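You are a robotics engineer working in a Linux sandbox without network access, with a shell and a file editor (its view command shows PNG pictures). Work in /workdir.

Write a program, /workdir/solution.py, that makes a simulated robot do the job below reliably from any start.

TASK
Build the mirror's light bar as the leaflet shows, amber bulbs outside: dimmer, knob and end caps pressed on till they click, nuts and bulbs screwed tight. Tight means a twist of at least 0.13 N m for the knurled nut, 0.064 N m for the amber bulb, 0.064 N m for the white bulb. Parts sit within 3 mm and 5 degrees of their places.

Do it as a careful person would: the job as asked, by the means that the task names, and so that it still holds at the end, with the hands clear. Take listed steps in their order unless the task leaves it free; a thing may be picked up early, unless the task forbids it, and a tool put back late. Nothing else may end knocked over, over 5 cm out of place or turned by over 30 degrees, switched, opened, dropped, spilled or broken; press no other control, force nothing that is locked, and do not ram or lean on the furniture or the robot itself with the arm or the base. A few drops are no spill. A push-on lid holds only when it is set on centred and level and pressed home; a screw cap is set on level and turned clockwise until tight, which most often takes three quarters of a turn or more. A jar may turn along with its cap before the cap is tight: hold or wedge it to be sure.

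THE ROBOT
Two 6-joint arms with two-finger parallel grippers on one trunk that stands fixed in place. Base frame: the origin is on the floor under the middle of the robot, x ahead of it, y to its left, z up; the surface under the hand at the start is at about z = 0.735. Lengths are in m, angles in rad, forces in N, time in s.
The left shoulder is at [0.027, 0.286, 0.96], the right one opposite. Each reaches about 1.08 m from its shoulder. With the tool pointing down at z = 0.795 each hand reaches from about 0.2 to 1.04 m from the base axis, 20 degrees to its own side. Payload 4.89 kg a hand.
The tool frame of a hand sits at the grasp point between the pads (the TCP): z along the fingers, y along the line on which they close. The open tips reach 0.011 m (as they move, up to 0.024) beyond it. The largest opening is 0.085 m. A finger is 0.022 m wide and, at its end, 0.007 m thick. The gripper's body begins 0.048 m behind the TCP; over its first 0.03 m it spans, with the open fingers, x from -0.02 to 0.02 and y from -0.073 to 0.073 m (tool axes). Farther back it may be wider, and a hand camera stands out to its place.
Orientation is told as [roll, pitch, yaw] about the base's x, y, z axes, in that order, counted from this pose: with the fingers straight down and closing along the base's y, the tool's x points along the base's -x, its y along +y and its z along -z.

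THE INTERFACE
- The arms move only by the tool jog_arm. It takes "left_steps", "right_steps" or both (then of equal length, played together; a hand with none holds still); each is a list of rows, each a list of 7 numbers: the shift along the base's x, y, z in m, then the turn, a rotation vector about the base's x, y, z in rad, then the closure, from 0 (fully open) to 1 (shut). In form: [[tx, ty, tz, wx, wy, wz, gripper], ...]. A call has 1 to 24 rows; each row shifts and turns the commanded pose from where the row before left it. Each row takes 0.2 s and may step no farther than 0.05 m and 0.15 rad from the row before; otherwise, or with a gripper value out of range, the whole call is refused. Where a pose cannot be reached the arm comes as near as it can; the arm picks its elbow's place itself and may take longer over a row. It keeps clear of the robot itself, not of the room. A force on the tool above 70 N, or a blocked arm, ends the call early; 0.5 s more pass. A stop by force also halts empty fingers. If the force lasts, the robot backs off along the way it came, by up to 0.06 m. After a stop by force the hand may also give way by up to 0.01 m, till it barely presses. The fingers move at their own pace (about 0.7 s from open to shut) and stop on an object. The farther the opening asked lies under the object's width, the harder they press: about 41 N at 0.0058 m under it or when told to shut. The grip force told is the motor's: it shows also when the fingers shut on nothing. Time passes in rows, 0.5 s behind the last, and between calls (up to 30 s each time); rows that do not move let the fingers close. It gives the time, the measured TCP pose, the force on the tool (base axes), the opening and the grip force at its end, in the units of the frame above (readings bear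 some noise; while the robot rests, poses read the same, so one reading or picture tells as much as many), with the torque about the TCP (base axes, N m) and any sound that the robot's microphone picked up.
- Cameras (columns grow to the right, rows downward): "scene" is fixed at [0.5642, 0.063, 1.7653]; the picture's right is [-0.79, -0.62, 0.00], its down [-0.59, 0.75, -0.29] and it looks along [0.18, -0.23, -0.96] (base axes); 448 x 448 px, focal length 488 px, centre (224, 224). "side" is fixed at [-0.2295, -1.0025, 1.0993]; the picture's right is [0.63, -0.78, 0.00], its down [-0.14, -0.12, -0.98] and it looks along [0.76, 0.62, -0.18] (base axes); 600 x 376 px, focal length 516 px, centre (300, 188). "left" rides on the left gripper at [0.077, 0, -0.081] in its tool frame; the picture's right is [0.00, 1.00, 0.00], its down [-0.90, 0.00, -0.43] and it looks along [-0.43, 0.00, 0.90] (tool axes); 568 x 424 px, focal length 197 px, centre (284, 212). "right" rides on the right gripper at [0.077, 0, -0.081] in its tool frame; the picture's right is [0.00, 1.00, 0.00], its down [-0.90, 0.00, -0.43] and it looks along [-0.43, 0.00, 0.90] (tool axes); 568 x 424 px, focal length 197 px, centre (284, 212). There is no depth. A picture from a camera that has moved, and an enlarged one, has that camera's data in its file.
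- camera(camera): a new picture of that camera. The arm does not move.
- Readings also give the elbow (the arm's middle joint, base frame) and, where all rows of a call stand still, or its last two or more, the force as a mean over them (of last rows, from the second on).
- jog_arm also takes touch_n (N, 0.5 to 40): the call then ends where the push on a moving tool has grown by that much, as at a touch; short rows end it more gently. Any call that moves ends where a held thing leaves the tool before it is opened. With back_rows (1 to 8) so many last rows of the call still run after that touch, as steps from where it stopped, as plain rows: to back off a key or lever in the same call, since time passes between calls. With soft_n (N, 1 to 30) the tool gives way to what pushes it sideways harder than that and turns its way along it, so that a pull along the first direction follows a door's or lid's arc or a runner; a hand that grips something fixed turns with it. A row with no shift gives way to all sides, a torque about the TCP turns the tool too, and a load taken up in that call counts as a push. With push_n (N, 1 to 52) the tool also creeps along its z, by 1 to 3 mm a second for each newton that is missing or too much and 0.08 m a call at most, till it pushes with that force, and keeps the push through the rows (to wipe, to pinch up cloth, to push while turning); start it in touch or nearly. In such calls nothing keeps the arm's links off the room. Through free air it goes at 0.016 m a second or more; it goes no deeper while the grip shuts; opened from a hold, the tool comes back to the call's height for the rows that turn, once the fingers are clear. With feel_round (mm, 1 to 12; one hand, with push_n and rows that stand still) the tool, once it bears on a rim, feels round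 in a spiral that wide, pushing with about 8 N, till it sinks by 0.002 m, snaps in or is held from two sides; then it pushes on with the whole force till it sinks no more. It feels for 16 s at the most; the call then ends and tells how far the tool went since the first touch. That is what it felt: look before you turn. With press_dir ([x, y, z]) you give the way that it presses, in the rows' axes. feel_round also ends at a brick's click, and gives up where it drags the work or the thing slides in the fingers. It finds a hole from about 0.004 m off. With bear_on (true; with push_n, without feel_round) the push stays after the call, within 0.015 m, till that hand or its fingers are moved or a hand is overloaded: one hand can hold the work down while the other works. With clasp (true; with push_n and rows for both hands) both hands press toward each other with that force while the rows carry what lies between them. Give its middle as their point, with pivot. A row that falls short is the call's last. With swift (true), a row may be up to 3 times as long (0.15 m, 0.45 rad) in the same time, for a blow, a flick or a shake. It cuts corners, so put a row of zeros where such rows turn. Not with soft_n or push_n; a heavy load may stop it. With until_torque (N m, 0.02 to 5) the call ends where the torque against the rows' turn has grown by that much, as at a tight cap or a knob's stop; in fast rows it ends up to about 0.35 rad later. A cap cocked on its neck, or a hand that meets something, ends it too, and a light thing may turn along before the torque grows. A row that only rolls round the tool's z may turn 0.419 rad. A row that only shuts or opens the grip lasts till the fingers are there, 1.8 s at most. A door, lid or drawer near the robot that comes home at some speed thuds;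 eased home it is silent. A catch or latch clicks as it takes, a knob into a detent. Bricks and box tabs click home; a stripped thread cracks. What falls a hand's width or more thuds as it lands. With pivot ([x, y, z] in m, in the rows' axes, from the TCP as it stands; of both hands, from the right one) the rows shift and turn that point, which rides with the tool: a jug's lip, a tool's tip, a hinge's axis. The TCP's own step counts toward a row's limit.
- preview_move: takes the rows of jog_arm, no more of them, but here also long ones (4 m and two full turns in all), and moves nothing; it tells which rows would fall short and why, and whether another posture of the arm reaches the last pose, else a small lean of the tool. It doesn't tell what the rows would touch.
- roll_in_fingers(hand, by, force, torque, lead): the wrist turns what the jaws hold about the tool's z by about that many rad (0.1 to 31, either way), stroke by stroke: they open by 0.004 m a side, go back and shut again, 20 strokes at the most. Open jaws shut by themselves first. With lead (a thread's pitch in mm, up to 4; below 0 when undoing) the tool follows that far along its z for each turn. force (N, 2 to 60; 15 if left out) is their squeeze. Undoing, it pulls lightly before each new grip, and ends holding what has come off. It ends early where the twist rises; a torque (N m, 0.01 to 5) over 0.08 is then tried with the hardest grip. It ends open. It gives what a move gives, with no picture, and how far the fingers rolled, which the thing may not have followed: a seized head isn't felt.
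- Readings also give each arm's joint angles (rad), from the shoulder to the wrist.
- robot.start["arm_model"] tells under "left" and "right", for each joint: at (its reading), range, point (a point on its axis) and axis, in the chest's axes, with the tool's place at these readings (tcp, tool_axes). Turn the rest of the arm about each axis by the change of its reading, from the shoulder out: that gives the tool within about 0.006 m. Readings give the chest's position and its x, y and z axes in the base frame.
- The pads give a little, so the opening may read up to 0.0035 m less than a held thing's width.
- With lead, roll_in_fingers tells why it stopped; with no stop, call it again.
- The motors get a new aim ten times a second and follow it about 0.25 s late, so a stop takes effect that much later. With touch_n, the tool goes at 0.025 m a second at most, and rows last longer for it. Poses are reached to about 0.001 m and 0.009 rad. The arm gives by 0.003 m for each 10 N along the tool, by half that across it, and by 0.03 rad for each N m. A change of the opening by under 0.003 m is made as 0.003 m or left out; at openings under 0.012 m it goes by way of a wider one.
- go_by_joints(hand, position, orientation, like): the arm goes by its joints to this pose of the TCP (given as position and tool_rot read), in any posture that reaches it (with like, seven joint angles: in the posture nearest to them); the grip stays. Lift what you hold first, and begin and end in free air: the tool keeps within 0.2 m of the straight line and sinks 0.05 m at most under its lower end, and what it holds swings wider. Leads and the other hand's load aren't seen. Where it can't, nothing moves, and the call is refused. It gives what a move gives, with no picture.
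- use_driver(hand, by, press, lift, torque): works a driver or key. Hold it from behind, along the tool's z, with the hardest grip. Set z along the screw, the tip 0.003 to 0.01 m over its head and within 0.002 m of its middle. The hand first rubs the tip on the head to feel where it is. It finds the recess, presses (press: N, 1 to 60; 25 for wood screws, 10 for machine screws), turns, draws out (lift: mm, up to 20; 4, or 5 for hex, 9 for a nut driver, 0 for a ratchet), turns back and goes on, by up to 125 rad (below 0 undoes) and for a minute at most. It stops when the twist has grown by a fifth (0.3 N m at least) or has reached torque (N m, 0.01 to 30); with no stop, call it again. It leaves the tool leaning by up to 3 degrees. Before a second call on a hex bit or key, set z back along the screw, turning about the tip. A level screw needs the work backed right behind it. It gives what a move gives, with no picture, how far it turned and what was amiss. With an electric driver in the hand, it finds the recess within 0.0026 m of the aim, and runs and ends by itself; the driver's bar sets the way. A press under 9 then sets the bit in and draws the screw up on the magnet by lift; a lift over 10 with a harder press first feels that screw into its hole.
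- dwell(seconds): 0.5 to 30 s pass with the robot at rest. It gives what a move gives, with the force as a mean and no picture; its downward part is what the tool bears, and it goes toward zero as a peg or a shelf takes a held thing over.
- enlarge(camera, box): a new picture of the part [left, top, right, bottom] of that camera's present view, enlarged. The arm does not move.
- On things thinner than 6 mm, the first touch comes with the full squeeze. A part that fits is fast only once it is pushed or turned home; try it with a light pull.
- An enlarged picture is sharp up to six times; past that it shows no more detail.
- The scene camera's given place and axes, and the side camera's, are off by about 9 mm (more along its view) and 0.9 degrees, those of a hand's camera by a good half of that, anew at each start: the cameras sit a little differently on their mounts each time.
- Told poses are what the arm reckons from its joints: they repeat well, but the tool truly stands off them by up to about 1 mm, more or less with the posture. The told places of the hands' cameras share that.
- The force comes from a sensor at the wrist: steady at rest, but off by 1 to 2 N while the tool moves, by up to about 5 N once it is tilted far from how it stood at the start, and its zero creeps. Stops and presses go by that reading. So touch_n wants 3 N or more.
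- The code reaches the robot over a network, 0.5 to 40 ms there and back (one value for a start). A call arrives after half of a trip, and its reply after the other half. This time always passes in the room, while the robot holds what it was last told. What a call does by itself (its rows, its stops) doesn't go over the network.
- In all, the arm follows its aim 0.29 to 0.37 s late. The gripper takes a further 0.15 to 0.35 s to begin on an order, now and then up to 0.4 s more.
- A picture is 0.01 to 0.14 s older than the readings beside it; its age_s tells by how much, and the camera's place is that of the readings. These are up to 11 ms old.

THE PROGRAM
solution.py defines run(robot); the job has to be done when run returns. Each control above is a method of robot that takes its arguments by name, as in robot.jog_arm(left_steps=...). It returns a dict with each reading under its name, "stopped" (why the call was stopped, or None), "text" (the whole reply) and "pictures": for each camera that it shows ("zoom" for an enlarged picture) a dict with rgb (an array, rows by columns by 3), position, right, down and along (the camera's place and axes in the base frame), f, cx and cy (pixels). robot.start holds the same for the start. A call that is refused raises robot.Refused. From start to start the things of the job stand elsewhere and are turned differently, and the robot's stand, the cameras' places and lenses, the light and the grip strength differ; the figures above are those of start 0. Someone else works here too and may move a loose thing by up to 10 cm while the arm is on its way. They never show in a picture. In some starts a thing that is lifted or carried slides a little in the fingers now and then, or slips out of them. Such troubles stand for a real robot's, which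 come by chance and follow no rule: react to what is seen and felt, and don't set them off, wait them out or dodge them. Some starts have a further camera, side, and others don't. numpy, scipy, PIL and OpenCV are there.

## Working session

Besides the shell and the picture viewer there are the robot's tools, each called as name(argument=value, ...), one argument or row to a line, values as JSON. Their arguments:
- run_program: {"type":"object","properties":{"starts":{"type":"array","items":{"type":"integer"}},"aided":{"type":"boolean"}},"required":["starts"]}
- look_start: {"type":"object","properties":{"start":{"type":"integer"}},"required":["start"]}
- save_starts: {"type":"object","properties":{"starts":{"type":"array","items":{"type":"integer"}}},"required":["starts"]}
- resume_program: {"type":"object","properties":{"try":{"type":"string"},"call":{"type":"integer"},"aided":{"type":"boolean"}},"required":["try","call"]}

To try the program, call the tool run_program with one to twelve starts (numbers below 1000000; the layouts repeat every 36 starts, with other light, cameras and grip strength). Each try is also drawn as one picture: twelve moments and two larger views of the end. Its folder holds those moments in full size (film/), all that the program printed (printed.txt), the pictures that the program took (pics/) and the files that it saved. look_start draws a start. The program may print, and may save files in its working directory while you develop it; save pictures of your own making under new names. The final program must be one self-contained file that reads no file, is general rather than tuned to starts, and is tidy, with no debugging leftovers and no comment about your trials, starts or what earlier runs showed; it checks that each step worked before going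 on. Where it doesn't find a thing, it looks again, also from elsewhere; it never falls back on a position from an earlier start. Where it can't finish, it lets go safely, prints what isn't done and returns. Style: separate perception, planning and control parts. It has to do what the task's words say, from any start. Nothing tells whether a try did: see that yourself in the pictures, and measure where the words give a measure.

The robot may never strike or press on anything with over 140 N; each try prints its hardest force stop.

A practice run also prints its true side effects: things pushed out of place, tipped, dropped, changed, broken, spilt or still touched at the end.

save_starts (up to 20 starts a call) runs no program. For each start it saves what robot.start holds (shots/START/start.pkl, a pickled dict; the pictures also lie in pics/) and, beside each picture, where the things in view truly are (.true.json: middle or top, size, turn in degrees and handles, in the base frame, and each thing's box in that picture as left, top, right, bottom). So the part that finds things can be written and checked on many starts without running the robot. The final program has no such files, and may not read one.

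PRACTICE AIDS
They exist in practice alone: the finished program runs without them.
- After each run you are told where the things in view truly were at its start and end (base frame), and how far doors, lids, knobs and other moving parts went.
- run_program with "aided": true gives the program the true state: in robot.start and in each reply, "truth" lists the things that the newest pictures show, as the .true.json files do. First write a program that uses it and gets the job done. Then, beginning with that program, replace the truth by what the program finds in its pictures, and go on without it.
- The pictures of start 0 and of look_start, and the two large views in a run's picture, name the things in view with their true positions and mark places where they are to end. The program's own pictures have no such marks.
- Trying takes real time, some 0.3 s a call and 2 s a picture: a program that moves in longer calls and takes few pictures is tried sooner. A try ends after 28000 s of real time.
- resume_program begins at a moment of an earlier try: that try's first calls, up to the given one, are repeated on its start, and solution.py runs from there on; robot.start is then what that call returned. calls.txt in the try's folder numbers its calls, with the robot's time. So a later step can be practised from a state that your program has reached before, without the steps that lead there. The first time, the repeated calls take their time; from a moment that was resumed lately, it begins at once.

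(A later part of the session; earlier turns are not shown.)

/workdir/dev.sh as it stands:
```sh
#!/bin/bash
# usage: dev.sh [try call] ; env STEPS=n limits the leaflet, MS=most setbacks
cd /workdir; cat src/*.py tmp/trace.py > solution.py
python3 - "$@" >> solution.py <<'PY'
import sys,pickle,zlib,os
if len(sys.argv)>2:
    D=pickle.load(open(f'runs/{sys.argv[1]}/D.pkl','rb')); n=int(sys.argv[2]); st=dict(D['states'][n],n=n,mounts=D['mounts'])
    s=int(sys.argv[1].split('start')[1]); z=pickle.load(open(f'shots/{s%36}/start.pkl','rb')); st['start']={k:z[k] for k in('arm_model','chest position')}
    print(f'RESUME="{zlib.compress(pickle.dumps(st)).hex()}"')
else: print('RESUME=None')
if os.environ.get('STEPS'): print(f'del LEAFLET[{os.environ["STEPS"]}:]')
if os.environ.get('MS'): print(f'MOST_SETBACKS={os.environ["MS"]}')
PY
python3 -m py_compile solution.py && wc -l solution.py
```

```bash
cd /workdir && cat src/60_hand.py src/80_fitter.py src/90_main.py
```

```text
# ======================================================================================================================
# CONTROL
# ======================================================================================================================

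WIDE_BOX = [95, 36, 473, 318]
SQUEEZE = 0.008  # how far under a part's width the fingers are asked to go
GIVE = 0.0003  # how far the arm yields for each newton
TOUCH = 4.0


class Link:
    """The robot, with its newest readings and what is known of its cameras' mounts."""

    def __init__(self, robot):
        self.robot, self.reply = robot, robot.start
        self.mounts = {name: CAMERA_ON_TOOL for name in HANDS}
        self.clicked = False  # whether the part that is being fitted has clicked home

    def move(self, control, **arguments):
        """Work a control. Gives the reason for an early stop, or None."""
        try:
            self.reply = getattr(self.robot, control)(**arguments)
        except self.robot.Refused as refusal:
            raise Setback(f"the robot refused {control}: {refusal}") from None
        for sound in re.findall("snap|click|pop", str(self.reply.get("heard"))):
            self.clicked = sound != "pop"
        return self.reply["stopped"]


class Hand:
    """One arm with its gripper and camera. While it holds a part, at the pose `held`, `move` is the move under way."""

    def __init__(self, link, name):
        self.link, self.name = link, name
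        self.arm = Arm(link.robot.start, name)
        self.side = 1 if name == "left" else -1
        self.asked = FULL_OPENING
        self.move = self.held = None

    def reading(self, what):
        return np.array(self.link.reply[f"{self.name}_{what}"], float)

    @property
    def tool(self):
        return pose(self.reading("position"), Rotation.from_euler("xyz", self.reading("tool_rot")).as_matrix() @ DOWN)

    @property
    def opening(self):
        return float(self.reading("opening"))

    @property
    def body(self):
        """Points on the gripper and on its load, in the tool's frame."""
        load = apply(self.held, self.move.thing.shape.skin) if self.move else np.zeros((0, 3))
        return np.vstack([gripper_skin(round(self.opening, 3)), load])

    @property
    def screens(self):
        """The solids that may stand between the camera and what it is to see, in the tool's frame."""
        load = self.move.thing.shape.at(self.held) if self.move else []
        return [Solid(points) for points in gripper_pieces(self.opening)[:7]] + load

    def height_over(self, tool):
        """How many mm the tool stands higher than some pose."""
        return (self.tool[2, 3] - tool[2, 3]) / MM

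    def check_hold(self):
        if self.move and not -0.0045 < self.opening - self.move.width < 0.004:
            kind, self.move = self.move.thing.kind, None
            raise Setback(f"the {kind} is not between the fingers")

    def jog(self, tools, **options):
        """Pass through tool poses, a row for each. Gives the reason for an early stop, or None."""
        path, closure = [self.tool, *tools], float(np.clip(1 - self.asked / FULL_OPENING, 0, 1))
        rows = [[*map(float, b[:3, 3] - a[:3, 3]), *map(float, turn_vector(b @ inverse(a))), closure]
                for a, b in zip(path, path[1:])]
        for first in range(0, len(rows), 24):
            stop = self.link.move("jog_arm", **{f"{self.name}_steps": rows[first:first + 24]}, **options)
            self.check_hold()
            if stop:
                return stop
        return None

    def stay(self, rows, **options):
        return self.jog([self.tool] * rows, **options)

    def line(self, goal, step=0.015, **options):
        start = self.tool
        shift, twist = goal[:3, 3] - start[:3, 3], turn_vector(goal @ inverse(start))
        count = int(max(np.linalg.norm(shift) / step, np.linalg.norm(twist) / 0.1)) + 1
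        return self.jog([pose(start[:3, 3] + share * shift, turn(share * twist) @ start[:3, :3])
                         for share in np.r_[np.linspace(0, 1, count + 1)[1:], 1]], **options)

    def rise(self, height):
        """Go up, as far as the arm reaches, without brushing what is between the fingers."""
        way = UP if self.move else way_out(self.tool)
        goals = [shifted(self.tool, share * height * way) for share in (1, 0.8, 0.6, 0.4)]
        self.line(next((goal for goal in goals if self.arm.reaches(goal)), goals[-1]))

    def travel(self, goal, space):
        route = plan_route(self.arm, space, np.delete(self.reading("joint angles"), 2), goal, self.body)
        if stop := self.jog(route + [goal]):
            raise Setback(f"the {self.name} arm was stopped on its way: {stop}")

    def park(self, space):
        place = pose((0.42, self.side * 0.57, 1.08), DOWN)
        if gap(self.tool, place) > 0.03:
            self.travel(place, space)

    def feel_to(self, goal):
        """Go straight to a pose, but stop at a touch. Gives whether there was one."""
        return bool(self.line(goal, 0.005, touch_n=TOUCH))

    def push(self, force, **options):
        """Push down till a force is reached, then ease off."""
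        for _ in range(3):
            self.stay(8, push_n=force, press_dir=[0, 0, -1], **options)
            if options or self.reading("wrist_force")[2] > force - 3:
                break
        for _ in range(3):
            if (left := self.reading("wrist_force")[2]) > TOUCH:
                self.line(shifted(self.tool, left * GIVE * UP))

    def set_opening(self, opening):
        opening = min(opening, FULL_OPENING)
        if opening != self.asked:
            self.asked = opening
            self.stay(2)

    def grip(self, move):
        held = inverse(self.tool) @ move.thing.pose @ move.askew
        self.set_opening(move.width - SQUEEZE)
        self.move, self.held = move, held
        self.check_hold()

    def release(self, opening):
        self.move = None
        self.set_opening(opening)

    def let_go(self):
        """Lower the load straight down till it rests on something, and leave it there."""
        self.feel_to(shifted(self.tool, (TABLE - self.tool[2, 3]) * UP))
        self.release(self.opening + 0.01)
        self.rise(HOVER)

    def screw(self, fitting):
        """Turn what the fingers hold till it is tight. The last strokes are short, lest the rail turn along."""
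        self.move = None
        free_run = 2 * np.pi * (fitting.thread / fitting.lead - 0.42)
        for _ in range(40):
            stop = self.link.move("roll_in_fingers", hand=self.name, by=float(np.clip(free_run, 0.5, 25)),
                                  force=fitting.squeeze, torque=fitting.torque, lead=fitting.lead)
            self.asked = self.opening
            if "torque asked" in str(stop):
                return
            if "shut on nothing" in str(stop):
                break
            free_run -= self.link.reply["fingers rolled"]
        raise Setback("a thread does not come tight")

    def look(self, box=WIDE_BOX):
        picture = self.link.robot.enlarge(camera=self.name, box=box)["pictures"]["zoom"]
        return View(picture, self.name, self.tool, self.opening, self.link.mounts)


class Fitter:
    """Carries out the planned moves."""

    def __init__(self, hands, scene, lookout):
        self.hands, self.scene, self.lookout = hands, scene, lookout
        self.arms = {name: hand.arm for name, hand in hands.items()}

    def carry_out(self, move):
        """Gives whether the move filled its seat. It is left undone if a closer look calls for another plan."""
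        hand, thing = self.hands[move.hand], move.thing
        planned = thing.pose
        hand.set_opening(move.opening)
        self.lookout.confirm(hand, thing, planned @ move.grasp)
        turned = np.linalg.norm(turn_vector(thing.pose @ inverse(planned)))
        if gap(planned, thing.pose) > 0.003 or turned > 0.15 or not hand.arm.reaches(move.approach):
            return False
        self.reach_for(hand, move, self.lookout.space())
        if move.pulled:
            self.pull(hand, move)
            return False
        hand.grip(move)
        self.scene.loose.remove(thing)
        if move.seat:
            self.fit(hand, move)
        else:
            hand.rise(HOVER)
            self.set_down(hand, move.goal)
        return bool(move.seat)

    def reach_for(self, hand, move, space):
        """Bring the open fingers down around a part."""
        tool = move.thing.pose @ move.grasp
        hand.travel(move.approach, space)
        if hand.feel_to(tool) and gap(hand.tool, tool) > 0.002:
            raise Setback(f"something keeps the fingers from the {move.thing.kind}")

    def pull(self, hand, move):
        stop = hand.line(move.goal @ move.grasp, 0.005, touch_n=20)
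        hand.rise(0.025)
        play = 0.01 * unit((move.goal - move.thing.pose)[:3, 3])  # of the fingers in the holes
        move.thing.pose = shifted(move.goal, -play)
        if stop:
            raise Setback(f"the {move.thing.kind} is stuck on the bench")

    def set_down(self, hand, goal):
        move, tool = hand.move, goal @ inverse(hand.held)
        hand.travel(shifted(tool, HOVER * UP), self.lookout.space())
        self.lookout.follow_held(hand, hand.look())
        tool = goal @ inverse(hand.held)
        hand.line(shifted(tool, 0.015 * UP))
        if hand.feel_to(shifted(tool, -0.004 * UP)) and hand.height_over(tool) > 7:
            hand.rise(0.003)  # a tilted force sensor may tell a touch where there is none
            hand.feel_to(shifted(tool, -0.004 * UP))
        if hand.height_over(tool) > 7:
            self.scene.firm &= ~BENCH.footprint(apply(goal, move.thing.shape.points))
            raise Setback(f"the place for the {move.thing.kind} is taken")
        self.scene.loose.append(replace(move.thing, pose=goal))
        hand.release(move.width + 0.007)
        hand.rise(HOVER)

    def fit(self, hand, move):
        """Bring the gripped part home on its seat, let go, and check it."""
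        seat, fitting = move.seat, move.seat.fitting
        on_rail = inverse(self.scene.rail) @ move.goal
        if seat.carries(self.scene.rail, move.thing):
            hand.push(fitting.force)
        elif not any(self.insert(hand, seat, on_rail) for _ in range(3)):
            raise Setback(f"{seat} does not go on")
        if fitting.clicks:
            self.press_home(hand, Thing(seat.kind, self.scene.rail @ on_rail))
        if fitting.lead:
            hand = self.screw(hand, seat)
        hand.release(max(move.width + 0.007, hand.asked))
        hand.rise(HOVER)
        self.lookout.check_seat(hand, seat, on_rail)
        hand.link.clicked = False

    def insert(self, hand, seat, on_rail):
        """Lift the held part, sight its seat and lower it onto that. Gives whether the seat has caught it."""
        fitting = seat.fitting
        clear = COVER_HEIGHT if seat.kind == "cap" else fitting.entry
        aside = 0.002 * outward(self.scene.rail, seat) * (seat.kind == "cap")  # clear of the cover's end

        def tool_at(height):
            """The tool's pose when the part is so many mm above its seat."""
            return shifted(self.scene.rail @ on_rail @ inverse(hand.held), height * MM * UP)

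        hand.rise(HOVER)
        self.lookout.sight_seat(hand, seat, tool_at(clear + 12))
        hand.travel(shifted(tool_at(clear + 12), aside), self.lookout.space())
        self.lookout.follow_held(hand, hand.look())
        hand.line(shifted(tool_at(clear + 6), aside))
        if seat.kind == "cap":
            hand.feel_to(shifted(tool_at(fitting.entry + 6), aside))
            hand.line(tool_at(fitting.entry + 4))
        hand.link.clicked = False
        return (self.lower_bulb if "bulb" in seat.kind else self.lower_part)(hand, fitting, tool_at(0))

    def lower_part(self, hand, fitting, seated):
        """Lower the tool toward its pose `seated`, and feel round if the part lands beside its pins or stud."""
        def caught():
            return hand.link.clicked or hand.height_over(seated) < fitting.caught

        hand.feel_to(shifted(seated, (fitting.thread - 3) * MM * UP))
        for search in ({}, {"feel_round": 3 if fitting.clicks else 5}, {}):
            if not caught():
                hand.push(fitting.force, **search)
        return caught()

    def lower_bulb(self, hand, fitting, seated):
        """Like lower_part. But a bulb would swivel if its tip slid over the rim, so it is lifted from spot to spot."""
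        swivel = unit(np.cross(seated[:3, 1], UP))
        for offset in (0, 5, -5, 10, -10):
            spot = shifted(seated, offset * MM * swivel)
            if offset:
                hand.rise(0.006)
                hand.line(shifted(spot, (fitting.entry + 6) * MM * UP))
            if not hand.feel_to(shifted(spot, (fitting.thread - 4) * MM * UP)):
                break
            if hand.height_over(seated) < fitting.entry - 1.5:
                hand.push(fitting.force)
            if hand.height_over(seated) < fitting.entry - 4:
                if offset:
                    hand.line(shifted(seated, hand.height_over(seated) * MM * UP))
                    hand.push(fitting.force)
                return fitting.thread - 4 < hand.height_over(seated) < fitting.caught
        return False

    def press_home(self, hand, part):
        """Press a part till it clicks: by the grip or, if that is too weak, with the finger tips on its top."""
        for force in (12, 26):
            if not hand.link.clicked:
                hand.push(force)
        hand.release(hand.move.width + 0.007)
        if hand.link.clicked:
            return
        opening, top = 0.014, apply(part.pose, part.shape.solids[0].points)[:, 2].max()
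        tool = pose(np.r_[hand.tool[:2, 3], top + finger_reach(opening)], hand.tool[:3, :3])
        hand.line(shifted(tool, 0.014 * UP))
        hand.set_opening(opening)
        if not hand.feel_to(shifted(tool, -0.004 * UP)):
            raise Setback(f"the {part.kind} is not felt on its seat")
        for force in (42, 50):
            if not hand.link.clicked:
                hand.push(force)
        hand.rise(0.01)
        if not hand.link.clicked:
            raise Setback(f"the {part.kind} does not click home")

    def screw(self, hand, seat):
        """Screw a part tight, with a new grip if the hold is off its axis or shallow. Gives the hand that did it."""
        tool, part = hand.tool, Thing(seat.kind, shifted(self.scene.rail @ seat.pose, seat.fitting.thread * MM * UP))
        off_axis = angle_between(tool[:3, 2], -UP) > 2 * DEG or np.hypot(*hand.held[:2, 3]) > 0.0015
        if off_axis or hand.height_over(part.pose @ hand.move.grasp) > 1.3:
            hand.release(hand.move.width + 0.007)
            hand.rise(HOVER)
            move = screwing_grip(self.arms, self.lookout.space(), part)
            space = Space(self.scene.heights(added=[part]))
            if move.hand != hand.name:
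                hand.park(space)
            hand = self.hands[move.hand]
            hand.set_opening(move.opening)
            self.reach_for(hand, move, space)
            hand.grip(move)
        hand.screw(seat.fitting)
        return hand

    def clear_hands(self):
        """Put down what a hand still holds, and lift both hands clear of the bench."""
        for hand in self.hands.values():
            if hand.move:
                hand.rise(HOVER)
                self.put_away(hand)
            elif hand.tool[2, 3] < TABLE + 0.16:
                hand.release(hand.opening + 0.01)
                hand.rise(HOVER)

    def put_away(self, hand):
        move = replace(hand.move, grasp=inverse(hand.held))
        planner = Planner(self.arms, self.scene, move.thing)
        spots = planner.spots(hand.tool[:2, 3])
        for up in (next_ups(move.thing)[-1], next_ups(move.thing)[0]):
            if found := planner.to_bench([move], up, spots):
                self.set_down(hand, found[0].goal)
                return
        hand.let_go()


# ======================================================================================================================
# THE JOB
# ======================================================================================================================

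MOST_SETBACKS = 8
MOST_MOVES = 30


@contextmanager
def reported(setbacks):
    """Print and list a step that fails, or whose pictures or plans can't be worked out, and go on behind it."""
    try:
        yield
    except (Setback, ArithmeticError, LookupError, ValueError, cv2.error) as setback:
        print(f"Setback: {setback}.")
        setbacks.append(setback)


class Job:
    def __init__(self, robot):
        link = Link(robot)
        self.hands, self.scene = {name: Hand(link, name) for name in HANDS}, Scene()
        self.lookout = Lookout(self.hands, self.scene)
        self.fitter = Fitter(self.hands, self.scene, self.lookout)
        self.open_seats = [seat for step in LEAFLET for seat in step]
        self.in_doubt = True

    def advance(self, seats, setbacks):
        """Make one move toward filling some seats."""
        if self.in_doubt:
            self.fitter.clear_hands()
            self.lookout.survey([seat.kind for seat in self.open_seats], seats)
        self.in_doubt = True
        move = next_move(self.fitter.arms, self.scene, seats, setbacks)
        if move is None:
            raise Setback(f"no way is found to bring {seats[0]}")
        if self.fitter.carry_out(move):
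            self.open_seats.remove(move.seat)
        self.in_doubt = False

    def do_step(self, step):
        """Fill the seats of one of the leaflet's steps. Gives whether that worked."""
        setbacks = []
        for _ in range(MOST_MOVES):
            seats = [seat for seat in step if seat in self.open_seats]
            if not seats or len(setbacks) > MOST_SETBACKS:
                break
            with reported(setbacks):
                self.advance(seats, len(setbacks))
        return not any(seat in self.open_seats for seat in step)

    def finish(self):
        """Leave nothing in the fingers, and take the hands out of the way."""
        with reported([]):
            self.fitter.clear_hands()
        for hand in self.hands.values():
            with reported([]):
                if hand.move:
                    hand.let_go()
                hand.park(self.lookout.space())


def run(robot):
    job = Job(robot)
    for step in LEAFLET:
        if not job.do_step(step):
            break
    job.finish()
    print("Not done: " + ", ".join(map(str, job.open_seats)) + "." if job.open_seats else "The light bar is built.")
```

```bash
cd /workdir && cat src/70_lookout.py; cat tmp/trace.py; cat tmp/lg.sh; ls runs/052_start76/film; ls runs/052_start76/pics | sed -n 1,6p
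```

```text
# Where the hands look over the bench from: x, y and the tool's tilt.
STATIONS = {"right": [(0.65, -0.28, 0), (0.65, -0.56, 0), (0.70, -0.80, 0), (0.84, -0.52, -0.15), (0.82, -0.24, -0.15)],
            "left": [(0.65, 0.0, 0), (0.65, 0.28, 0), (0.72, 0.48, 0), (0.84, 0.26, -0.15), (0.80, 0.0, -0.15)]}


class Lookout:
    """Moves the hands' cameras about and keeps the scene up to date."""

    def __init__(self, hands, scene):
        self.hands, self.scene = hands, scene
        self.surveys = 0
        self.calibrated = False

    def space(self, without=()):
        return Space(self.scene.heights(without))

    def look_from(self, hand, tool, space):
        for other in self.hands.values():
            if other is not hand:
                other.park(space)
        hand.travel(tool, space)
        return hand.look()

    def wide_views(self, space):
        """Pictures of the whole bench; each survey takes them from other places."""
        shift = np.array([(0, 0, 0), (-0.05, 0.07, -0.02), (0.04, -0.07, 0.02)][self.surveys % 3])
        for name, hand in self.hands.items():
            for x, y, tilt in STATIONS[name]:
                station = pose(shift + (x, y, 1.04), tool_axes(0, tilt))
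                yield self.look_from(hand, raised(hand.arm, station, station[2, 3]), space)

    def rail_views(self, rail, space):
        """Closer pictures of the rail, with the cameras turned in several ways."""
        for hand in reversed(self.hands.values()):
            for along, axes in ((0.07, tool_axes(1.5)), (0.1, tool_axes(0)), (0.07, tool_axes(-1.5)),
                                (0.05, turn(-hand.side * 0.4 * EX) @ tool_axes(0, -0.2))):
                tool = viewpoint(hand.arm, space, apply(rail, (hand.side * along, 0, 0.04)), [axes], 0.25)
                if tool is not None:
                    yield self.look_from(hand, tool, space)

    def calibrate(self, views, rail):
        """Find how the cameras sit on the hands, from the rail, the cover and the rack. Gives the rail's pose."""
        long_parts = [Thing("rail", rail)]
        for name in self.hands:
            own = [view for view in views if view.hand == name]
            long_parts[0].pose = aim_camera(own, long_parts[0].pose)
            calibrate(own, long_parts, (4, 3, 2, 1.5))
        long_parts += filter(None, (find_long_part(views, kind, long_parts[0].solids()) for kind in ("cover", "rack")))
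        if calibrate(views, long_parts, (3, 2, 1.5, 1.2)) < 0.6:
            views[0].mounts.update(dict.fromkeys(HANDS, CAMERA_ON_TOOL))
            raise Setback("the cameras' pictures do not agree")
        self.calibrated = True
        return long_parts[0].pose

    def locate_rail(self, views):
        """The rail's pose: it is sought where it last stood, then by its open sockets, then by its end caps."""
        if self.calibrated and self.follow_rail(views):
            return self.scene.rail
        if (rail := find_rail(views, self.scene.rail_shape)) is not None:
            return rail
        if self.calibrated and any(self.follow_rail(views, near=guess) for guess in cap_pairs(views)):
            return self.scene.rail
        raise Setback("the rail is not to be seen")

    def survey(self, wanted, seats):
        """Look over the whole bench for the rail, the wanted parts (a list of kinds) and all that is in the way.

        The parts for some seats are also sought on these seats and, if they are still missing, in any pose anywhere.
        """
        scene, space = self.scene, self.space()
        for hand in self.hands.values():
            hand.set_opening(FULL_OPENING)
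        views = list(self.wide_views(space))
        self.surveys += 1
        rail = self.locate_rail(views)
        views += self.rail_views(rail, space)
        scene.rail = rail if self.calibrated else self.calibrate(views, rail)
        self.follow_rail(views)
        scene.loose = []
        for seat in seats:
            seen = find_on_axis(views, seat.kind, rail @ seat.pose, seat.fitting.entry * MM, scene.solids())
            if seen.merit > 0.55 and (purity(views, seen, scene.solids()) or 0) > 0.3:
                scene.loose.append(seen)
        for kind in ["cover"] * ("cover" in scene.lacking(wanted)) + ["rack"]:
            scene.loose += filter(None, [find_long_part(views, kind, scene.solids())])
        scene.loose += find_parts(views, [kind for kind in scene.lacking(wanted) if kind != "cover"], scene.things())
        for kind in scene.lacking([seat.kind for seat in seats if seat.kind != "cover"]):
            scene.loose += filter(None, [find_stray(views, kind, scene.things())])
        scene.clutter, scene.firm = map_bench(views, scene.solids())

    def follow_rail(self, views, screens=(), near=None):
        """Refit the rail near its last pose, or near another. Gives whether it was found there."""
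        scene = self.scene
        others = solids_of(scene.loose) + list(screens)
        near = scene.rail if near is None else near
        level = flat(near[:2, 3], heading(near[:, 0]))
        for wider, far in (((), 1), ((12, 10, 8, 6), 4)):
            place, fit = fit_on_bench(views, scene.rail_shape, level, (*wider, 4, 2.5, 1.5, 1.2),
                                      (0.003 * far, 0.003 * far, 0.0005, 1e-5, 1e-5, 0.015 * far), others)
            if fit.support > 0.6 and fit.count > 50:
                scene.rail = place
                return True
        return False

    def looks(self, hand, targets, tool, space):
        """Pictures of some points: first from near a tool pose, then from higher up and from other sides."""
        above = np.r_[targets.mean(0)[:2], max(tool[2, 3], targets[:, 2].max()) + 0.05]
        higher = [raised(hand.arm, pose(above, tool_axes(hand.side * yaw)), above[2]) for yaw in (0, 1.5, -1.5)]
        for near in (tool, *higher):
            if (place := vantage(hand.arm, space, near, hand.body, hand.screens, targets)) is not None:
                yield self.look_from(hand, place, space)

    def confirm(self, hand, thing, tool):
        """Refit a loose part in a picture from near the place where it is to be gripped, or else from higher up."""
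        others, best = self.scene.solids([thing]), replace(thing, merit=0.0)
        for view in self.looks(hand, thing.samples, tool, self.space()):
            best = max(best, refit_nearby(view, thing, others), key=lambda seen: seen.merit)
            if best.merit > 0.33:
                break
        if best.merit < 0.22:
            raise Setback(f"the {thing.kind} is not where it was")
        thing.pose, thing.evidence = best.pose, best.evidence

    def sight_seat(self, hand, seat, tool):
        """From near a tool pose over a seat, refit the rail and the part in the hand."""
        targets = np.vstack([circle(12, SOCKET_TOP + 4, x, count=6) for x in SOCKETS if abs(x - seat.x) < 60])
        if seat.kind == "cap":
            targets = np.vstack([targets, lattice((seat.x,), (-28, -17, 17, 28), (BASE_TOP + 2, COVER_TOP))])
        for view in itertools.islice(self.looks(hand, apply(self.scene.rail, targets), tool, self.space()), 3):
            self.follow_held(hand, view)
            if self.follow_rail([view], hand.move.thing.shape.at(view.tool @ hand.held, PLAIN)):
                return
        raise Setback("the rail is not where it was")

    def follow_held(self, hand, view):
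        """Take note if the part in a hand has slid. A bulb is free to swivel, so it is always refitted."""
        thing = hand.move.thing
        held, fit = find_held(view, thing.kind, hand.held)
        slide = np.linalg.norm(apply(held, thing.shape.points) - apply(hand.held, thing.shape.points), axis=1).max()
        if fit.support > 0.5 and ("bulb" in thing.kind or slide > 0.0025):
            hand.held = held

    def check_seat(self, hand, seat, on_rail):
        """Look whether a part sits at its seat, if need be from several sides, and enter it as built."""
        scene, views = self.scene, []
        part = Thing(seat.kind, scene.rail @ on_rail)
        for view in self.looks(hand, part.samples, hand.tool, Space(scene.heights(added=[part]))):
            views.append(view)
            if not self.follow_rail(views, part.solids(PLAIN)) and seat.fitting.lead:
                continue  # the rail may have turned along with the screw
            seen = find_on_axis(views, seat.kind, scene.rail @ on_rail, seat.fitting.entry * MM, scene.solids())
            off = (seen.pose - scene.rail @ on_rail)[:3, 3] * (1, 1, 0.45 if "bulb" in seat.kind else 1)
            if seen.merit > 0.55 and np.linalg.norm(off) < 0.003:  # from above, a globe's height shows only roughly
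                scene.built.append(Thing(seat.kind, on_rail))
                return
        raise Setback(f"{seat} is not seen in its place")


import pickle, time
np.set_printoptions(precision=2,suppress=True,linewidth=170)
LOG=open('log.txt','w'); T0=time.time(); NC=[0]; REC=[]; JOB=[None]
def log(*a): print(f'[{NC[0]}]',*a,file=LOG,flush=True)
def _wrap(cls,name,before=None,after=None):
    f=getattr(cls,name) if not isinstance(cls,dict) else cls[name]
    def g(*a,**k):
        if before: before(*a,**k)
        r=f(*a,**k)
        if after: after(r,*a,**k)
        return r
    if isinstance(cls,dict): cls[name]=g
    else: setattr(cls,name,g)
def d6(A,B): return np.r_[(A[:3,3]-B[:3,3])/MM,turn_vector(A@inverse(B))/DEG].round(1)
def _mv(r,link,control,**k):
    NC[0]+=1; rep=link.reply; h=k.get('hand') or ('left' if 'left_steps' in k else 'right')
    opt={a:b for a,b in k.items() if 'steps' not in a and a not in('hand','press_dir')}
    if r or opt or rep.get('heard'):
        log('   ',h[0],opt,'z',round((rep[h+'_position'][2]-TABLE)/MM,1),'F',np.round(rep[h+'_wrist_force'],1),'op',rep[h+'_opening'],rep.get('heard') or '',(r or '').replace('the force on the tool changed by as much as was asked','TOUCH').split('): ')[-1].split(';')[0],*[f'{a}={b}' for a,b in rep.items() if not a.startswith(('left','right','chest')) and a not in('t','text','stopped','pictures','heard','truth')])
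_wrap(Link,'move',after=_mv)
def _lk(v,hand,*a,**k):
    NC[0]+=1; v.n=NC[0]; REC.append((v.n,v.hand,v.tool,v.opening,v.f,v.centre+.5))
_wrap(Hand,'look',after=_lk)
G=globals(); EV=[]
def _fh(r,view,kind,held):
    log('  held',kind,'fit',np.r_[r[1].x[:3]/MM,r[1].x[3:]/DEG].round(1),f'sup {r[1].support:.2f} n {r[1].count}','spread',np.r_[r[1].spread[:3]/MM,r[1].spread[3:]/DEG].round(1)); EV.append(('held',view.n,kind,held))
_wrap(G,'find_held',after=_fh)
LASTFIT=[None]
_wrap(G,'fit_on_bench',after=lambda r,*a,**k: LASTFIT.__setitem__(0,r[1]))
def _fr(r,lo,views,screens=(),near=None):
    f=LASTFIT[0]; log('  rail',r,(f.x[:3]/MM).round(1),round(f.x[5]/DEG,2),f'sup {f.support:.2f} n {f.count}',(f.spread[:2]/MM).round(2)); EV.append(('rail',views[-1].n,lo.scene.rail,[(t.kind,t.pose) for t in lo.scene.built]))
_wrap(Lookout,'follow_rail',after=_fr)
INS=[False]
def _rp(r,views,guess,*a,**k):
    if len(views)==1: log('  part',guess.kind,d6(r.pose,guess.pose),f'merit {r.merit:.2f} sup {LASTFIT[0] and LASTFIT[0].support:.2f}'); EV.append(('part',views[0].n,guess.kind,guess.pose,r.pose))
_wrap(G,'refit_around',after=_rp)
_wrap(G,'find_on_axis',after=lambda r,views,kind,place,*a: log('  seated?',d6(r.pose,place),f'{r.merit:.2f}'))
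def _co(f,m):
    tl=lambda T:f'{angle_between(T[:3,2],-UP)/DEG:.0f}'
    log(f'MOVE {time.time()-T0:.0f}s {m.thing.kind} {m.hand} at {m.thing.middle[:2].round(3).tolist()} tilt {tl(m.thing.pose@m.grasp)},{tl(m.goal@m.grasp)} cost {m.cost:.1f} ->',m.seat or ('pull' if m.pulled else m.goal[:2,3].round(3).tolist()))
_wrap(Fitter,'carry_out',before=_co)
_wrap(Hand,'grip',before=lambda h,m: log('  grip err',d6(h.tool,m.thing.pose@m.grasp)),after=lambda r,h,m: log('  opening',round((h.opening-m.width)/MM,1),'force',h.reading('grasp_force')))
def _ft(r,h,goal): log('    feel err',d6(h.tool,goal))
_wrap(Hand,'feel_to',after=_ft)
_wrap(Hand,'push',after=lambda r,h,*a,**k: log('    eased z',round((h.tool[2,3]-TABLE)/MM,1),h.reading('wrist_force').round(1)))
_wrap(Fitter,'insert',after=lambda r,f,h,seat,goal: log('  inserted',r,d6(h.tool@h.held,f.scene.rail@goal)))
_wrap(G,'find_stray',after=lambda r,v,k,*a: log('  STRAY',k,r and (r.middle.round(4).tolist(),r.pose[:3,2].round(2).tolist(),round(float(r.merit),2))))

def _sv(r,lo,wanted,seats):
    sc=lo.scene; log(f'SURVEY {time.time()-T0:.0f}s',sc.rail[:2,3].round(4).tolist(),round(heading(sc.rail[:,0])/DEG,1),len(wanted),len(sc.loose)-1,' '.join(f'{t.kind[:3]}:{t.merit:.2f}' for t in sc.loose))
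_wrap(Lookout,'survey',after=_sv)
def _dump():
    j=JOB[0]; pickle.dump(dict(rec=REC,ev=EV,mounts=j.hands['left'].link.mounts,states=STATES),open('D.pkl','wb'))
STATES={}
def _adv(j,seats,setbacks):
    sc=j.scene; JOB[0]=j
    if not any(h.move for h in j.hands.values()):
        STATES[NC[0]]=dict(rail=sc.rail,built=[(t.kind,t.pose) for t in sc.built],loose=[(t.kind,t.pose,t.merit,t.evidence) for t in sc.loose],maps=MAPS(sc),open=[(s.kind,s.x) for s in j.open_seats],asked={n:h.asked for n,h in j.hands.items()},doubt=j.in_doubt)
    _dump()
import zlib
_MC={}
def MAPS(sc):
    if id(sc.firm) not in _MC: _MC[id(sc.firm)]=(sc.firm,zlib.compress(pickle.dumps((sc.clutter,sc.firm))))
    return _MC[id(sc.firm)][1]
_wrap(Job,'advance',before=_adv)
_A=Job.advance
def _adv2(*a):
    try: return _A(*a)
    except Setback: raise
    except Exception:
        import traceback; log('SETBACK GLITCH',traceback.format_exc().replace('\n',' | ')); raise
Job.advance=_adv2
_S=Setback.__init__
def _si(self,*a): _S(self,*a); log('SETBACK',*a)
Setback.__init__=_si
_run=run
def run(robot):
    if RESUME:
        st=pickle.loads(zlib.decompress(bytes.fromhex(RESUME))); robot.start.setdefault('arm_model',st['start']['arm_model']); robot.start.setdefault('chest position',st['start']['chest position']); NC[0]=st['n']
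        def init(r,j,robot):
            sc=j.scene; sc.rail=st['rail']; sc.built=[Thing(*a) for a in st['built']]; sc.loose=[Thing(*a) for a in st['loose']]; sc.clutter,sc.firm=pickle.loads(zlib.decompress(st['maps']))
            j.open_seats=[s for s in j.open_seats if (s.kind,s.x) in st['open']]; j.in_doubt=st['doubt']; j.lookout.calibrated=True
            for n,h in j.hands.items(): h.asked=st['asked'][n]
            h.link.mounts.update(st['mounts'])
        _wrap(Job,'__init__',after=init)
    try: _run(robot)
    finally:
        if JOB[0]: _dump()
        log(f'END {time.time()-T0:.0f}s')
#!/bin/bash
# lg.sh run [from] [to]
sed -e "s/{'touch_n': 4.0}/t/" -e "s/{'by'.*}/roll/" -e 's/  */ /g' -e 's/-0\. /0 /g' -e 's/\[ /[/g' /workdir/runs/$1/log.txt | awk -F'[][]' -v a=${2:-0} -v b=${3:-99999} '$2>=a && $2<=b' | cut -c1-190
00_0s.png
01_39s.png
02_124s.png
03_182s.png
04_253s.png
05_526s.png
06_871s.png
07_1213s.png
08_1541s.png
09_1805s.png
10_2259s.png
11_2527s.png
000_left.json
000_left.png
000_right.json
000_right.png
000_scene.json
000_scene.png
```

```bash
cd /workdir && sed -n 495,720p runs/052_start76/calls.txt | awk '{printf "%s:%s:%s ", $1,$2,substr($4,1,3)} END{print ""}'; ls runs/052_start76/pics | grep png | tr '\n' ' ' | tail -c 2500
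```

```text
495:1486.0:jog 496:1486.0:enl 497:1489.5:jog 498:1489.5:enl 499:1495.0:jog 500:1496.1:jog 501:1499.8:jog 502:1499.8:enl 503:1503.1:jog 504:1503.2:enl 505:1506.5:jog 506:1506.5:enl 507:1510.0:jog 508:1510.0:enl 509:1541.5:jog 510:1544.8:jog 511:1549.5:jog 512:1551.3:jog 513:1552.8:jog 514:1554.7:jog 515:1559.2:jog 516:1562.2:jog 517:1562.2:enl 518:1564.7:jog 519:1564.8:enl 520:1567.0:jog 521:1567.1:enl 522:1569.8:jog 523:1569.8:enl 524:1572.3:jog 525:1572.3:enl 526:1576.4:jog 527:1581.9:jog 528:1582.8:jog 529:1582.8:enl 530:1585.3:jog 531:1585.3:enl 532:1587.4:jog 533:1587.5:enl 534:1589.7:jog 535:1589.8:enl 536:1592.0:jog 537:1592.1:enl 538:1596.1:jog 539:1596.1:enl 540:1599.4:jog 541:1599.4:enl 542:1602.7:jog 543:1602.8:enl 544:1606.2:jog 545:1606.3:enl 546:1611.8:jog 547:1612.8:jog 548:1616.5:jog 549:1616.6:enl 550:1619.9:jog 551:1619.9:enl 552:1623.2:jog 553:1623.2:enl 554:1626.7:jog 555:1626.7:enl 556:1658.2:jog 557:1661.6:jog 558:1666.2:jog 559:1667.6:jog 560:1669.3:jog 561:1671.0:jog 562:1675.4:jog 563:1678.7:jog 564:1678.8:enl 565:1681.3:jog 566:1681.3:enl 567:1683.6:jog 568:1683.6:enl 569:1686.3:jog 570:1686.3:enl 571:1688.8:jog 572:1688.9:enl 573:1693.2:jog 574:1698.3:jog 575:1698.3:enl 576:1700.8:jog 577:1700.8:enl 578:1702.9:jog 579:1703.0:enl 580:1705.2:jog 581:1705.3:enl 582:1707.8:jog 583:1707.8:enl 584:1712.0:jog 585:1712.1:enl 586:1715.4:jog 587:1715.4:enl 588:1718.7:jog 589:1718.7:enl 590:1722.2:jog 591:1722.3:enl 592:1727.8:jog 593:1728.9:jog 594:1732.5:jog 595:1732.6:enl 596:1735.9:jog 597:1735.9:enl 598:1739.2:jog 599:1739.2:enl 600:1742.7:jog 601:1742.8:enl 602:1769.5:jog 603:1772.9:jog 604:1778.6:jog 605:1779.8:jog 606:1779.8:enl 607:1785.5:jog 608:1785.5:enl 609:1788.9:jog 610:1789.0:enl 611:1794.6:jog 612:1794.6:enl 613:1796.3:jog 614:1797.8:jog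 615:1799.5:jog 616:1805.0:jog 617:1805.8:jog 618:1809.3:jog 619:1809.3:enl 620:1811.8:jog 621:1811.9:enl 622:1814.2:jog 623:1814.2:enl 624:1816.9:jog 625:1816.9:enl 626:1819.4:jog 627:1819.5:enl 628:1824.0:jog 629:1828.3:jog 630:1828.3:enl 631:1830.8:jog 632:1830.8:enl 633:1832.9:jog 634:1832.9:enl 635:1835.2:jog 636:1835.3:enl 637:1837.8:jog 638:1837.8:enl 639:1842.1:jog 640:1842.1:enl 641:1845.5:jog 642:1845.5:enl 643:1848.8:jog 644:1848.8:enl 645:1852.3:jog 646:1852.3:enl 647:1857.9:jog 648:1858.9:jog 649:1862.6:jog 650:1862.6:enl 651:1865.9:jog 652:1866.0:enl 653:1869.3:jog 654:1869.3:enl 655:1872.8:jog 656:1872.8:enl 657:1904.7:jog 658:1908.0:jog 659:1912.6:jog 660:1914.7:jog 661:1916.3:jog 662:1918.0:jog 663:1922.3:jog 664:1925.4:jog 665:1925.4:enl 666:1927.9:jog 667:1927.9:enl 668:1930.2:jog 669:1930.2:enl 670:1932.9:jog 671:1933.0:enl 672:1935.5:jog 673:1935.5:enl 674:1939.6:jog 675:1945.2:jog 676:1946.1:jog 677:1946.1:enl 678:1948.6:jog 679:1948.6:enl 680:1950.7:jog 681:1950.8:enl 682:1953.0:jog 683:1953.1:enl 684:1955.4:jog 685:1955.4:enl 686:1959.4:jog 687:1959.4:enl 688:1962.7:jog 689:1962.8:enl 690:1966.0:jog 691:1966.1:enl 692:1969.6:jog 693:1969.6:enl 694:1975.1:jog 695:1976.2:jog 696:1979.9:jog 697:1979.9:enl 698:1983.2:jog 699:1983.2:enl 700:1986.5:jog 701:1986.5:enl 702:1990.1:jog 703:1990.1:enl 704:2021.8:jog 705:2025.0:jog 706:2030.6:jog 707:2032.1:jog 708:2032.1:enl 709:2034.1:jog 710:2036.7:jog 711:2039.0:jog 712:2040.7:jog 713:2046.6:jog 714:2048.4:jog 715:2048.5:enl 716:2050.2:jog 717:2050.3:enl 718:2051.4:jog 719:2053.1:jog 720:2055.3:jog 
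png 321_zoom.png 327_zoom.png 329_zoom.png 336_zoom.png 341_zoom.png 347_zoom.png 349_zoom.png 355_zoom.png 358_zoom.png 365_zoom.png 367_zoom.png 373_zoom.png 376_zoom.png 382_zoom.png 384_zoom.png 390_zoom.png 393_zoom.png 400_zoom.png 402_zoom.png 408_zoom.png 411_zoom.png 417_zoom.png 419_zoom.png 425_zoom.png 428_zoom.png 435_zoom.png 437_zoom.png 443_zoom.png 447_zoom.png 453_zoom.png 455_zoom.png 477_zoom.png 480_zoom.png 487_zoom.png 489_zoom.png 509_zoom.png 520_zoom.png 522_zoom.png 524_zoom.png 526_zoom.png 528_zoom.png 531_zoom.png 533_zoom.png 535_zoom.png 537_zoom.png 539_zoom.png 541_zoom.png 543_zoom.png 545_zoom.png 547_zoom.png 551_zoom.png 553_zoom.png 555_zoom.png 557_zoom.png 567_zoom.png 569_zoom.png 571_zoom.png 573_zoom.png 575_zoom.png 579_zoom.png 581_zoom.png 583_zoom.png 585_zoom.png 587_zoom.png 589_zoom.png 591_zoom.png 593_zoom.png 595_zoom.png 599_zoom.png 601_zoom.png 604_zoom.png 606_zoom.png 615_zoom.png 617_zoom.png 619_zoom.png 621_zoom.png 623_zoom.png 626_zoom.png 628_zoom.png 630_zoom.png 632_zoom.png 634_zoom.png 637_zoom.png 639_zoom.png 641_zoom.png 643_zoom.png 647_zoom.png 649_zoom.png 651_zoom.png 653_zoom.png 658_zoom.png 660_zoom.png 662_zoom.png 664_zoom.png 672_zoom.png 674_zoom.png 676_zoom.png 678_zoom.png 680_zoom.png 683_zoom.png 685_zoom.png 687_zoom.png 689_zoom.png 691_zoom.png 693_zoom.png 695_zoom.png 697_zoom.png 699_zoom.png 703_zoom.png 705_zoom.png 707_zoom.png 709_zoom.png 719_zoom.png 721_zoom.png 723_zoom.png 725_zoom.png 727_zoom.png 731_zoom.png 733_zoom.png 735_zoom.png 737_zoom.png 739_zoom.png 741_zoom.png 743_zoom.png 745_zoom.png 747_zoom.png 751_zoom.png 753_zoom.png 755_zoom.png 757_zoom.png 763_zoom.png 770_zoom.png 772_zoom.png 794_zoom.png 798_zoom.png 800_zoom.png 802_zoom.png 804_zoom.png 806_zoom.png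 809_zoom.png 811_zoom.png 813_zoom.png 815_zoom.png 817_zoom.png 819_zoom.png 821_zoom.png 823_zoom.png 825_zoom.png 829_zoom.png 832_zoom.png 834_zoom.png 836_zoom.png 841_zoom.png 844_zoom.png 846_zoom.png 848_zoom.png 855_zoom.png 857_zoom.png 859_zoom.png 861_zoom.png 863_zoom.png 866_zoom.png 868_zoom.png 870_zoom.png 872_zoom.png 874_zoom.png 876_zoom.png 878_zoom.png 880_zoom.png 882_zoom.png 887_zoom.png 889_zoom.png 891_zoom.png 893_zoom.png 895_zoom.png 897_zoom.png 899_zoom.png 901_zoom.png 903_zoom.png 907_zoom.png 909_zoom.png 911_zoom.png 913_zoom.png 915_zoom.png 917_zoom.png 919_zoom.png 921_zoom.png 923_zoom.png 927_zoom.png 929_zoom.png 931_zoom.png 933_zoom.png 
```

```bash
cd /workdir && MS=3 ./dev.sh
```

```text
2496 solution.py
```

run_program(
  starts=[76],
)

```text
start 76: the program ran to its end; ended at 1984 s after 642 calls; force stops 2, the hardest at 70 N; side effects: none; picture: runs/053_start76/film.png
truly, at the start (base frame, m): lamp rail middle [0.705, -0.21, 0.77], turned -90.0 degrees; steel cover middle [0.819, -0.21, 0.748], turned -91.0 degrees; brass rosette middle [0.561, 0.017, 0.74], turned -69.0 degrees; lamp sleeve middle [0.637, -0.217, 0.746], turned 86.0 degrees; brass rosette middle [0.493, -0.1, 0.74], turned -59.0 degrees; lamp sleeve middle [0.539, -0.535, 0.746], turned 116.0 degrees; brass rosette middle [0.564, -0.186, 0.74], turned -37.0 degrees; lamp sleeve middle [0.646, -0.536, 0.746], turned 152.0 degrees; brass rosette middle [0.531, -0.275, 0.74], turned 15.0 degrees; lamp sleeve middle [0.695, -0.466, 0.746], turned -82.0 degrees; dimmer module middle [0.852, -0.482, 0.75], turned -26.0 degrees; knurled nut middle [0.552, -0.593, 0.743], turned 105.0 degrees; end cap middle [0.807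, 0.01, 0.749], turned -82.0 degrees; knurled nut middle [0.606, -0.386, 0.743], turned -114.0 degrees; end cap middle [0.934, -0.514, 0.743], turned -36.0 degrees; dimmer knob middle [0.571, -0.334, 0.743], turned 10.0 degrees
truly, at the end (base frame, m): lamp rail middle [0.705, -0.209, 0.77], turned -91.0 degrees; steel cover middle [0.704, -0.208, 0.763], turned -91.0 degrees; brass rosette middle [0.707, -0.066, 0.781], turned -175.0 degrees; lamp sleeve middle [0.707, -0.067, 0.797], turned 26.0 degrees; brass rosette middle [0.705, -0.161, 0.781], turned 30.0 degrees; lamp sleeve middle [0.703, -0.256, 0.797], turned 145.0 degrees; brass rosette middle [0.704, -0.256, 0.781], turned 95.0 degrees; lamp sleeve middle [0.701, -0.351, 0.797], turned 180.0 degrees; brass rosette middle [0.702, -0.351, 0.781], turned -1.0 degrees; lamp sleeve middle [0.705, -0.161, 0.797], turned 82.0 degrees; dimmer module middle [0.705, -0.209, 0.77], turned -91.0 degrees; knurled nut middle [0.703, -0.304, 0.784], turned 176.0 degrees; end cap middle [0.708, -0.011, 0.764], turned -91.0 degrees; knurled nut middle [0.706, -0.114, 0.784], turned -104.0 degrees; end cap middle [0.701, -0.406, 0.764], turned -91.0 degrees; dimmer knob middle [0.705, -0.209, 0.787], turned 15.0 degrees
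Setback: the left arm was stopped on its way: stopped in row 21 (left hand): the force on the tool passed its limit at 70 N (the readings are from after the stop); the commanded pose is now the measured one.
Setback: the left arm was stopped on its way: stopped in row 21 (left hand): the force on the tool passed its limit at 70 N (the readings are from after the stop); the commanded pose is now the measured one.
Setback: no way is found to bring the white bulb at -48 mm.
Setback: no way is found to bring the white bulb at -48 mm.
Not done: the white bulb at -48 mm.
```

```bash
cd /workdir && grep -n "MOVE.*bulb" runs/053_start76/log.txt | head -1; tmp/lg.sh 053_start76 430 | grep -v -E "roll|rail |feel err|held" | cut -c1-260 | head -70; cat src/11_kit.py | sed -n 55,99p; cat tmp/p1.py
```

```text
290:[406] MOVE 643s white bulb right at [0.662, 0.042] tilt 30,71 cost 3.3 -> the white bulb at +48 mm
[438] seated? [-0.4 1.8 3.4 0 0 0 ] 0.99
[438] MOVE 746s amber bulb left at [0.632, 0.142] tilt 30,49 cost 2.5 -> the amber bulb at +142 mm
[442] part amber bulb [0.2 0.6 0. 0. 0 0.2] merit 0.49 sup 0.93
[442] part amber bulb [0.2 -1.4 0. 0. 0 0.2] merit 0.49 sup 0.93
[444] l t z 38.3 F [0.1 0.5 0.1] op 0.0584 
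[444] grip err [0 0.1 0.1 -0.1 0 -0.1]
[445] opening -2.0 force 27.0
[452] l t z 131.3 F [-2.6 -1.2 -0.5] op 0.042 TOUCH stopped in row 6 (left hand)=the force on the tool changed by as much as was asked; the commanded pose now lies on the row's line, as far 
[453] l {'push_n': 8} z 131.1 F [-2.1 -0.5 7.8] op 0.042 
[454] eased z 131.2 [-1.6 -1.1 2.4]
[454] inserted True [-0.2 -0.7 9.1 -0.1 -0.3 0.1]
[461] r t z 126.1 F [-0.6 -0.2 1.3] op 0.0584 
[461] grip err [0 0.5 -0.5 -0.3 0.1 0. ]
[462] opening -0.3 force 34.3
[471] seated? [-0.9 0.4 0.8 0.1 0. 0 ] 1.00
[471] MOVE 854s amber bulb left at [0.96, 0.114] tilt 37,38 cost 1.2 -> the amber bulb at -142 mm
[474] l {} z 140.7 F [0.3 -0.2 -1.9] op 0.0575 the force on the tool passed its limit at 70 N (the readings are from after the stop) stops so far=1, the hardest at 70 N stopped in row 21 (le
[474] SETBACK the left arm was stopped on its way: stopped in row 21 (left hand): the force on the tool passed its limit at 70 N (the readings are from after the stop); the commanded pose is
[518] seated? [0.3 -0.3 0 0 0. 0 ] 0.07
[518] seated? [-0.5 0.3 0 0 0.1 0 ] 0.12
[518] STRAY white bulb ([1.199, -0.396, 0.8148], [0.66, 0.37, 0.65], 0.48)
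[518] SURVEY 939s [0.7047, -0.2093] 89.2 2 2 rac:0.91 amb:0.60 whi:0.48
[518] MOVE 942s amber bulb left at [0.96, 0.114] tilt 37,38 cost 1.2 -> the amber bulb at -142 mm
[521] l {} z 128.0 F [-0.3 0.1 -2.1] op 0.0584 the force on the tool passed its limit at 70 N (the readings are from after the stop) stops so far=2, the hardest at 70 N stopped in row 21 (le
[521] SETBACK the left arm was stopped on its way: stopped in row 21 (left hand): the force on the tool passed its limit at 70 N (the readings are from after the stop); the commanded pose is
[565] seated? [0. 0.3 3.7 0. -0.1 0 ] 0.08
[565] seated? [-0.2 0. 0. 0. 0 0 ] 0.10
[565] STRAY white bulb None
[565] SURVEY 1038s [0.7046, -0.2089] 89.2 2 1 rac:0.88 amb:0.58
[565] MOVE 1040s amber bulb left at [0.96, 0.114] tilt 22,58 cost 2.1 -> the amber bulb at -142 mm
[570] part amber bulb [-0.2 -0.8 0.1 0. 0. -0.1] merit 0.52 sup 0.99
[572] l t z 34.8 F [0. -0.6 -1.5] op 0.0584 stops so far=2, the hardest at 70 N
[572] grip err [0.1 0. 0.1 0.1 0.1 0.1]
[573] opening 0.1 force 34.5
[581] l t z 126.1 F [0.7 -1.6 -2.1] op 0.0441 TOUCH stops so far=2, the hardest at 70 N stopped in row 6 (left hand)=the force on the tool changed by as much as was asked; the commanded pose
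[582] l {'push_n': 8} z 126.0 F [0.4 -0.9 6.7] op 0.0441 stops so far=2, the hardest at 70 N
[583] eased z 126.0 [0.6 -1.3 3.6]
[583] inserted True [-0.1 0.5 9. -0.5 -0.4 0.1]
[590] r t z 126.7 F [-0.5 0.2 1.1] op 0.0584 stops so far=2, the hardest at 70 N
[590] grip err [-0.1 0.4 0.2 -0.1 -0.1 -0.1]
[591] opening 0.1 force 34.8
[600] seated? [-0.7 -0.4 1. 0. 0. 0. ] 1.00
[600] SETBACK no way is found to bring the white bulb at -48 mm
[641] seated? [0. 0.4 0 -0.1 0.1 0 ] 0.10
[641] STRAY white bulb None
[641] SURVEY 1233s [0.7045, -0.2088] 89.1 1 0 rac:0.90
[641] SETBACK no way is found to bring the white bulb at -48 mm
[642] END 1240s
    "cover": cover_shape(),
    "rack": rack_shape(),
    "dimmer": Shape([Solid(block((-22, 22), (-15, 15), (0, 18), 0.7)),
                     Solid(lathe([(3, 18), (3, 39), (2, 40)], count=12), PALE)]),
    "nut": Shape([Solid(lathe([(9.4, 0), (9.4, 12), (8, 14.5), (5, 16.2), (0.5, 16.8)]), YELLOW)]),
    "knob": Shape([Solid(lathe([(12, 0), (12, 14.5), (10.5, 16)]))]),
    "cap": Shape([Solid(block((-29, 29), (-8.5, 8.5), (0, 28), 1.5))]),
    "rosette": rosette_shape(),
    "sleeve": Shape([Solid(lathe([(17.5, 0), (17.5, 22)]))]),
    "amber bulb": bulb_shape(YELLOW),
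    "white bulb": bulb_shape(PALE),
}

FULL_OPENING = 0.085


def finger_reach(opening):
    """How far the finger tips stand beyond the TCP."""
    return np.sqrt(0.0575 ** 2 - (0.037 - (FULL_OPENING - opening) / 2) ** 2) - 0.033


def gripper_pieces(opening):
    """Convex point sets in the tool's frame: the two pads, the fingers' links, the body, the camera and the wrist."""
    w, tip = opening / 2 / MM, finger_reach(opening) / MM

    def prism(outline, half, side=1):
        return np.array([(x, side * y, z) for y, z in outline for x in (-half, half)]) * MM

    knuckle = (57 + 0.24 * w, -66 - 0.5 * w)
    pad = [(w, tip), (w + 7, tip), (w + 12, tip - 37.5), (w, tip - 37.5)]
    link = [(w + 3, tip - 37.5), (w + 12, tip - 36), (w + 31, tip - 47), (knuckle[0] + 5, knuckle[1] - 5), (20, -90)]
    lever = [(w + 2, tip - 44), (w + 13, tip - 44), (20, -82), (7, -74)]
    return ([prism(pad, 11, side) for side in (-1, 1)]
            + [prism(link, 14, side) for side in (-1, 1)] + [prism(lever, 19.5, side) for side in (-1, 1)]
            + [block((-20, 20), (-22, 22), (-95, -62)),
               block((-57, -20), (-18, 18), (-112, -73)),
               block((30, 104), (-8, 8), (-130, -100)),
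               block((63, 105), (-17, 17), (-122, -82)),
               lathe([(30, -72), (39, -90), (40, -190)], count=16)])


@lru_cache(maxsize=None)
def gripper_skin(opening):
    pieces = gripper_pieces(opening)
    return np.vstack([skin(points, spacing * MM) for points, spacing in zip(pieces, [5] * 2 + [10] * 4 + [14] * 5)])
exec(open('/workdir/tmp/dev.py').read())
def job(s):
    views,sc=load3(s); sc.clutter,sc.firm=pickle.load(open('tmp/maps.pkl','rb'))[s]
    for t in sc.loose: t.pose=right_way_up(views,t,sc.solids([t])).pose
    del views
    st=pickle.load(open(f'shots/{s}/start.pkl','rb')); arms={h:Arm(st,h) for h in HANDS}; out=[]; T0=time.time()
    for step in LEAFLET:
        seats=list(step)
        for k in range(14):
            if not seats: break
            m=next_move(arms,sc,seats,0)
            if m is None: out.append(f'FAIL{[x.kind for x in seats]}'); break
            th=m.thing; tp=th.pose@m.grasp; tq=m.goal@m.grasp
            tl=lambda T:f'{angle_between(T[:3,2],-UP)/DEG:.0f}'
            if m.cost>3 or not m.seat: out.append(th.kind[:3]+f':{m.hand[0].upper()}{m.cost:.1f}'+(f'({tl(tp)},{tl(tq)})' if tl(tp)+tl(tq)!='00' else '')+('n' if m.opening-m.width<0.01 else '')+(f'skew{np.linalg.norm(turn_vector(m.askew))/DEG:.0f}' if m.opening==FULL_OPENING else '')+('' if m.seat else f'pull{gap(m.goal,th.pose):.2f}' if m.pulled else '>'))
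            if m.seat: seats.remove(m.seat); sc.loose.remove(th); sc.built.append(Thing(th.kind,m.seat.pose))
            else: th.pose=m.goal
    return f'{s} {time.time()-T0:.0f}s '+' '.join(out)
import multiprocessing as mp
cv2.setNumThreads(1)
for r in mp.Pool(2).imap(job,list(map(int,sys.argv[1:])) or SET): print(r,flush=True)
```

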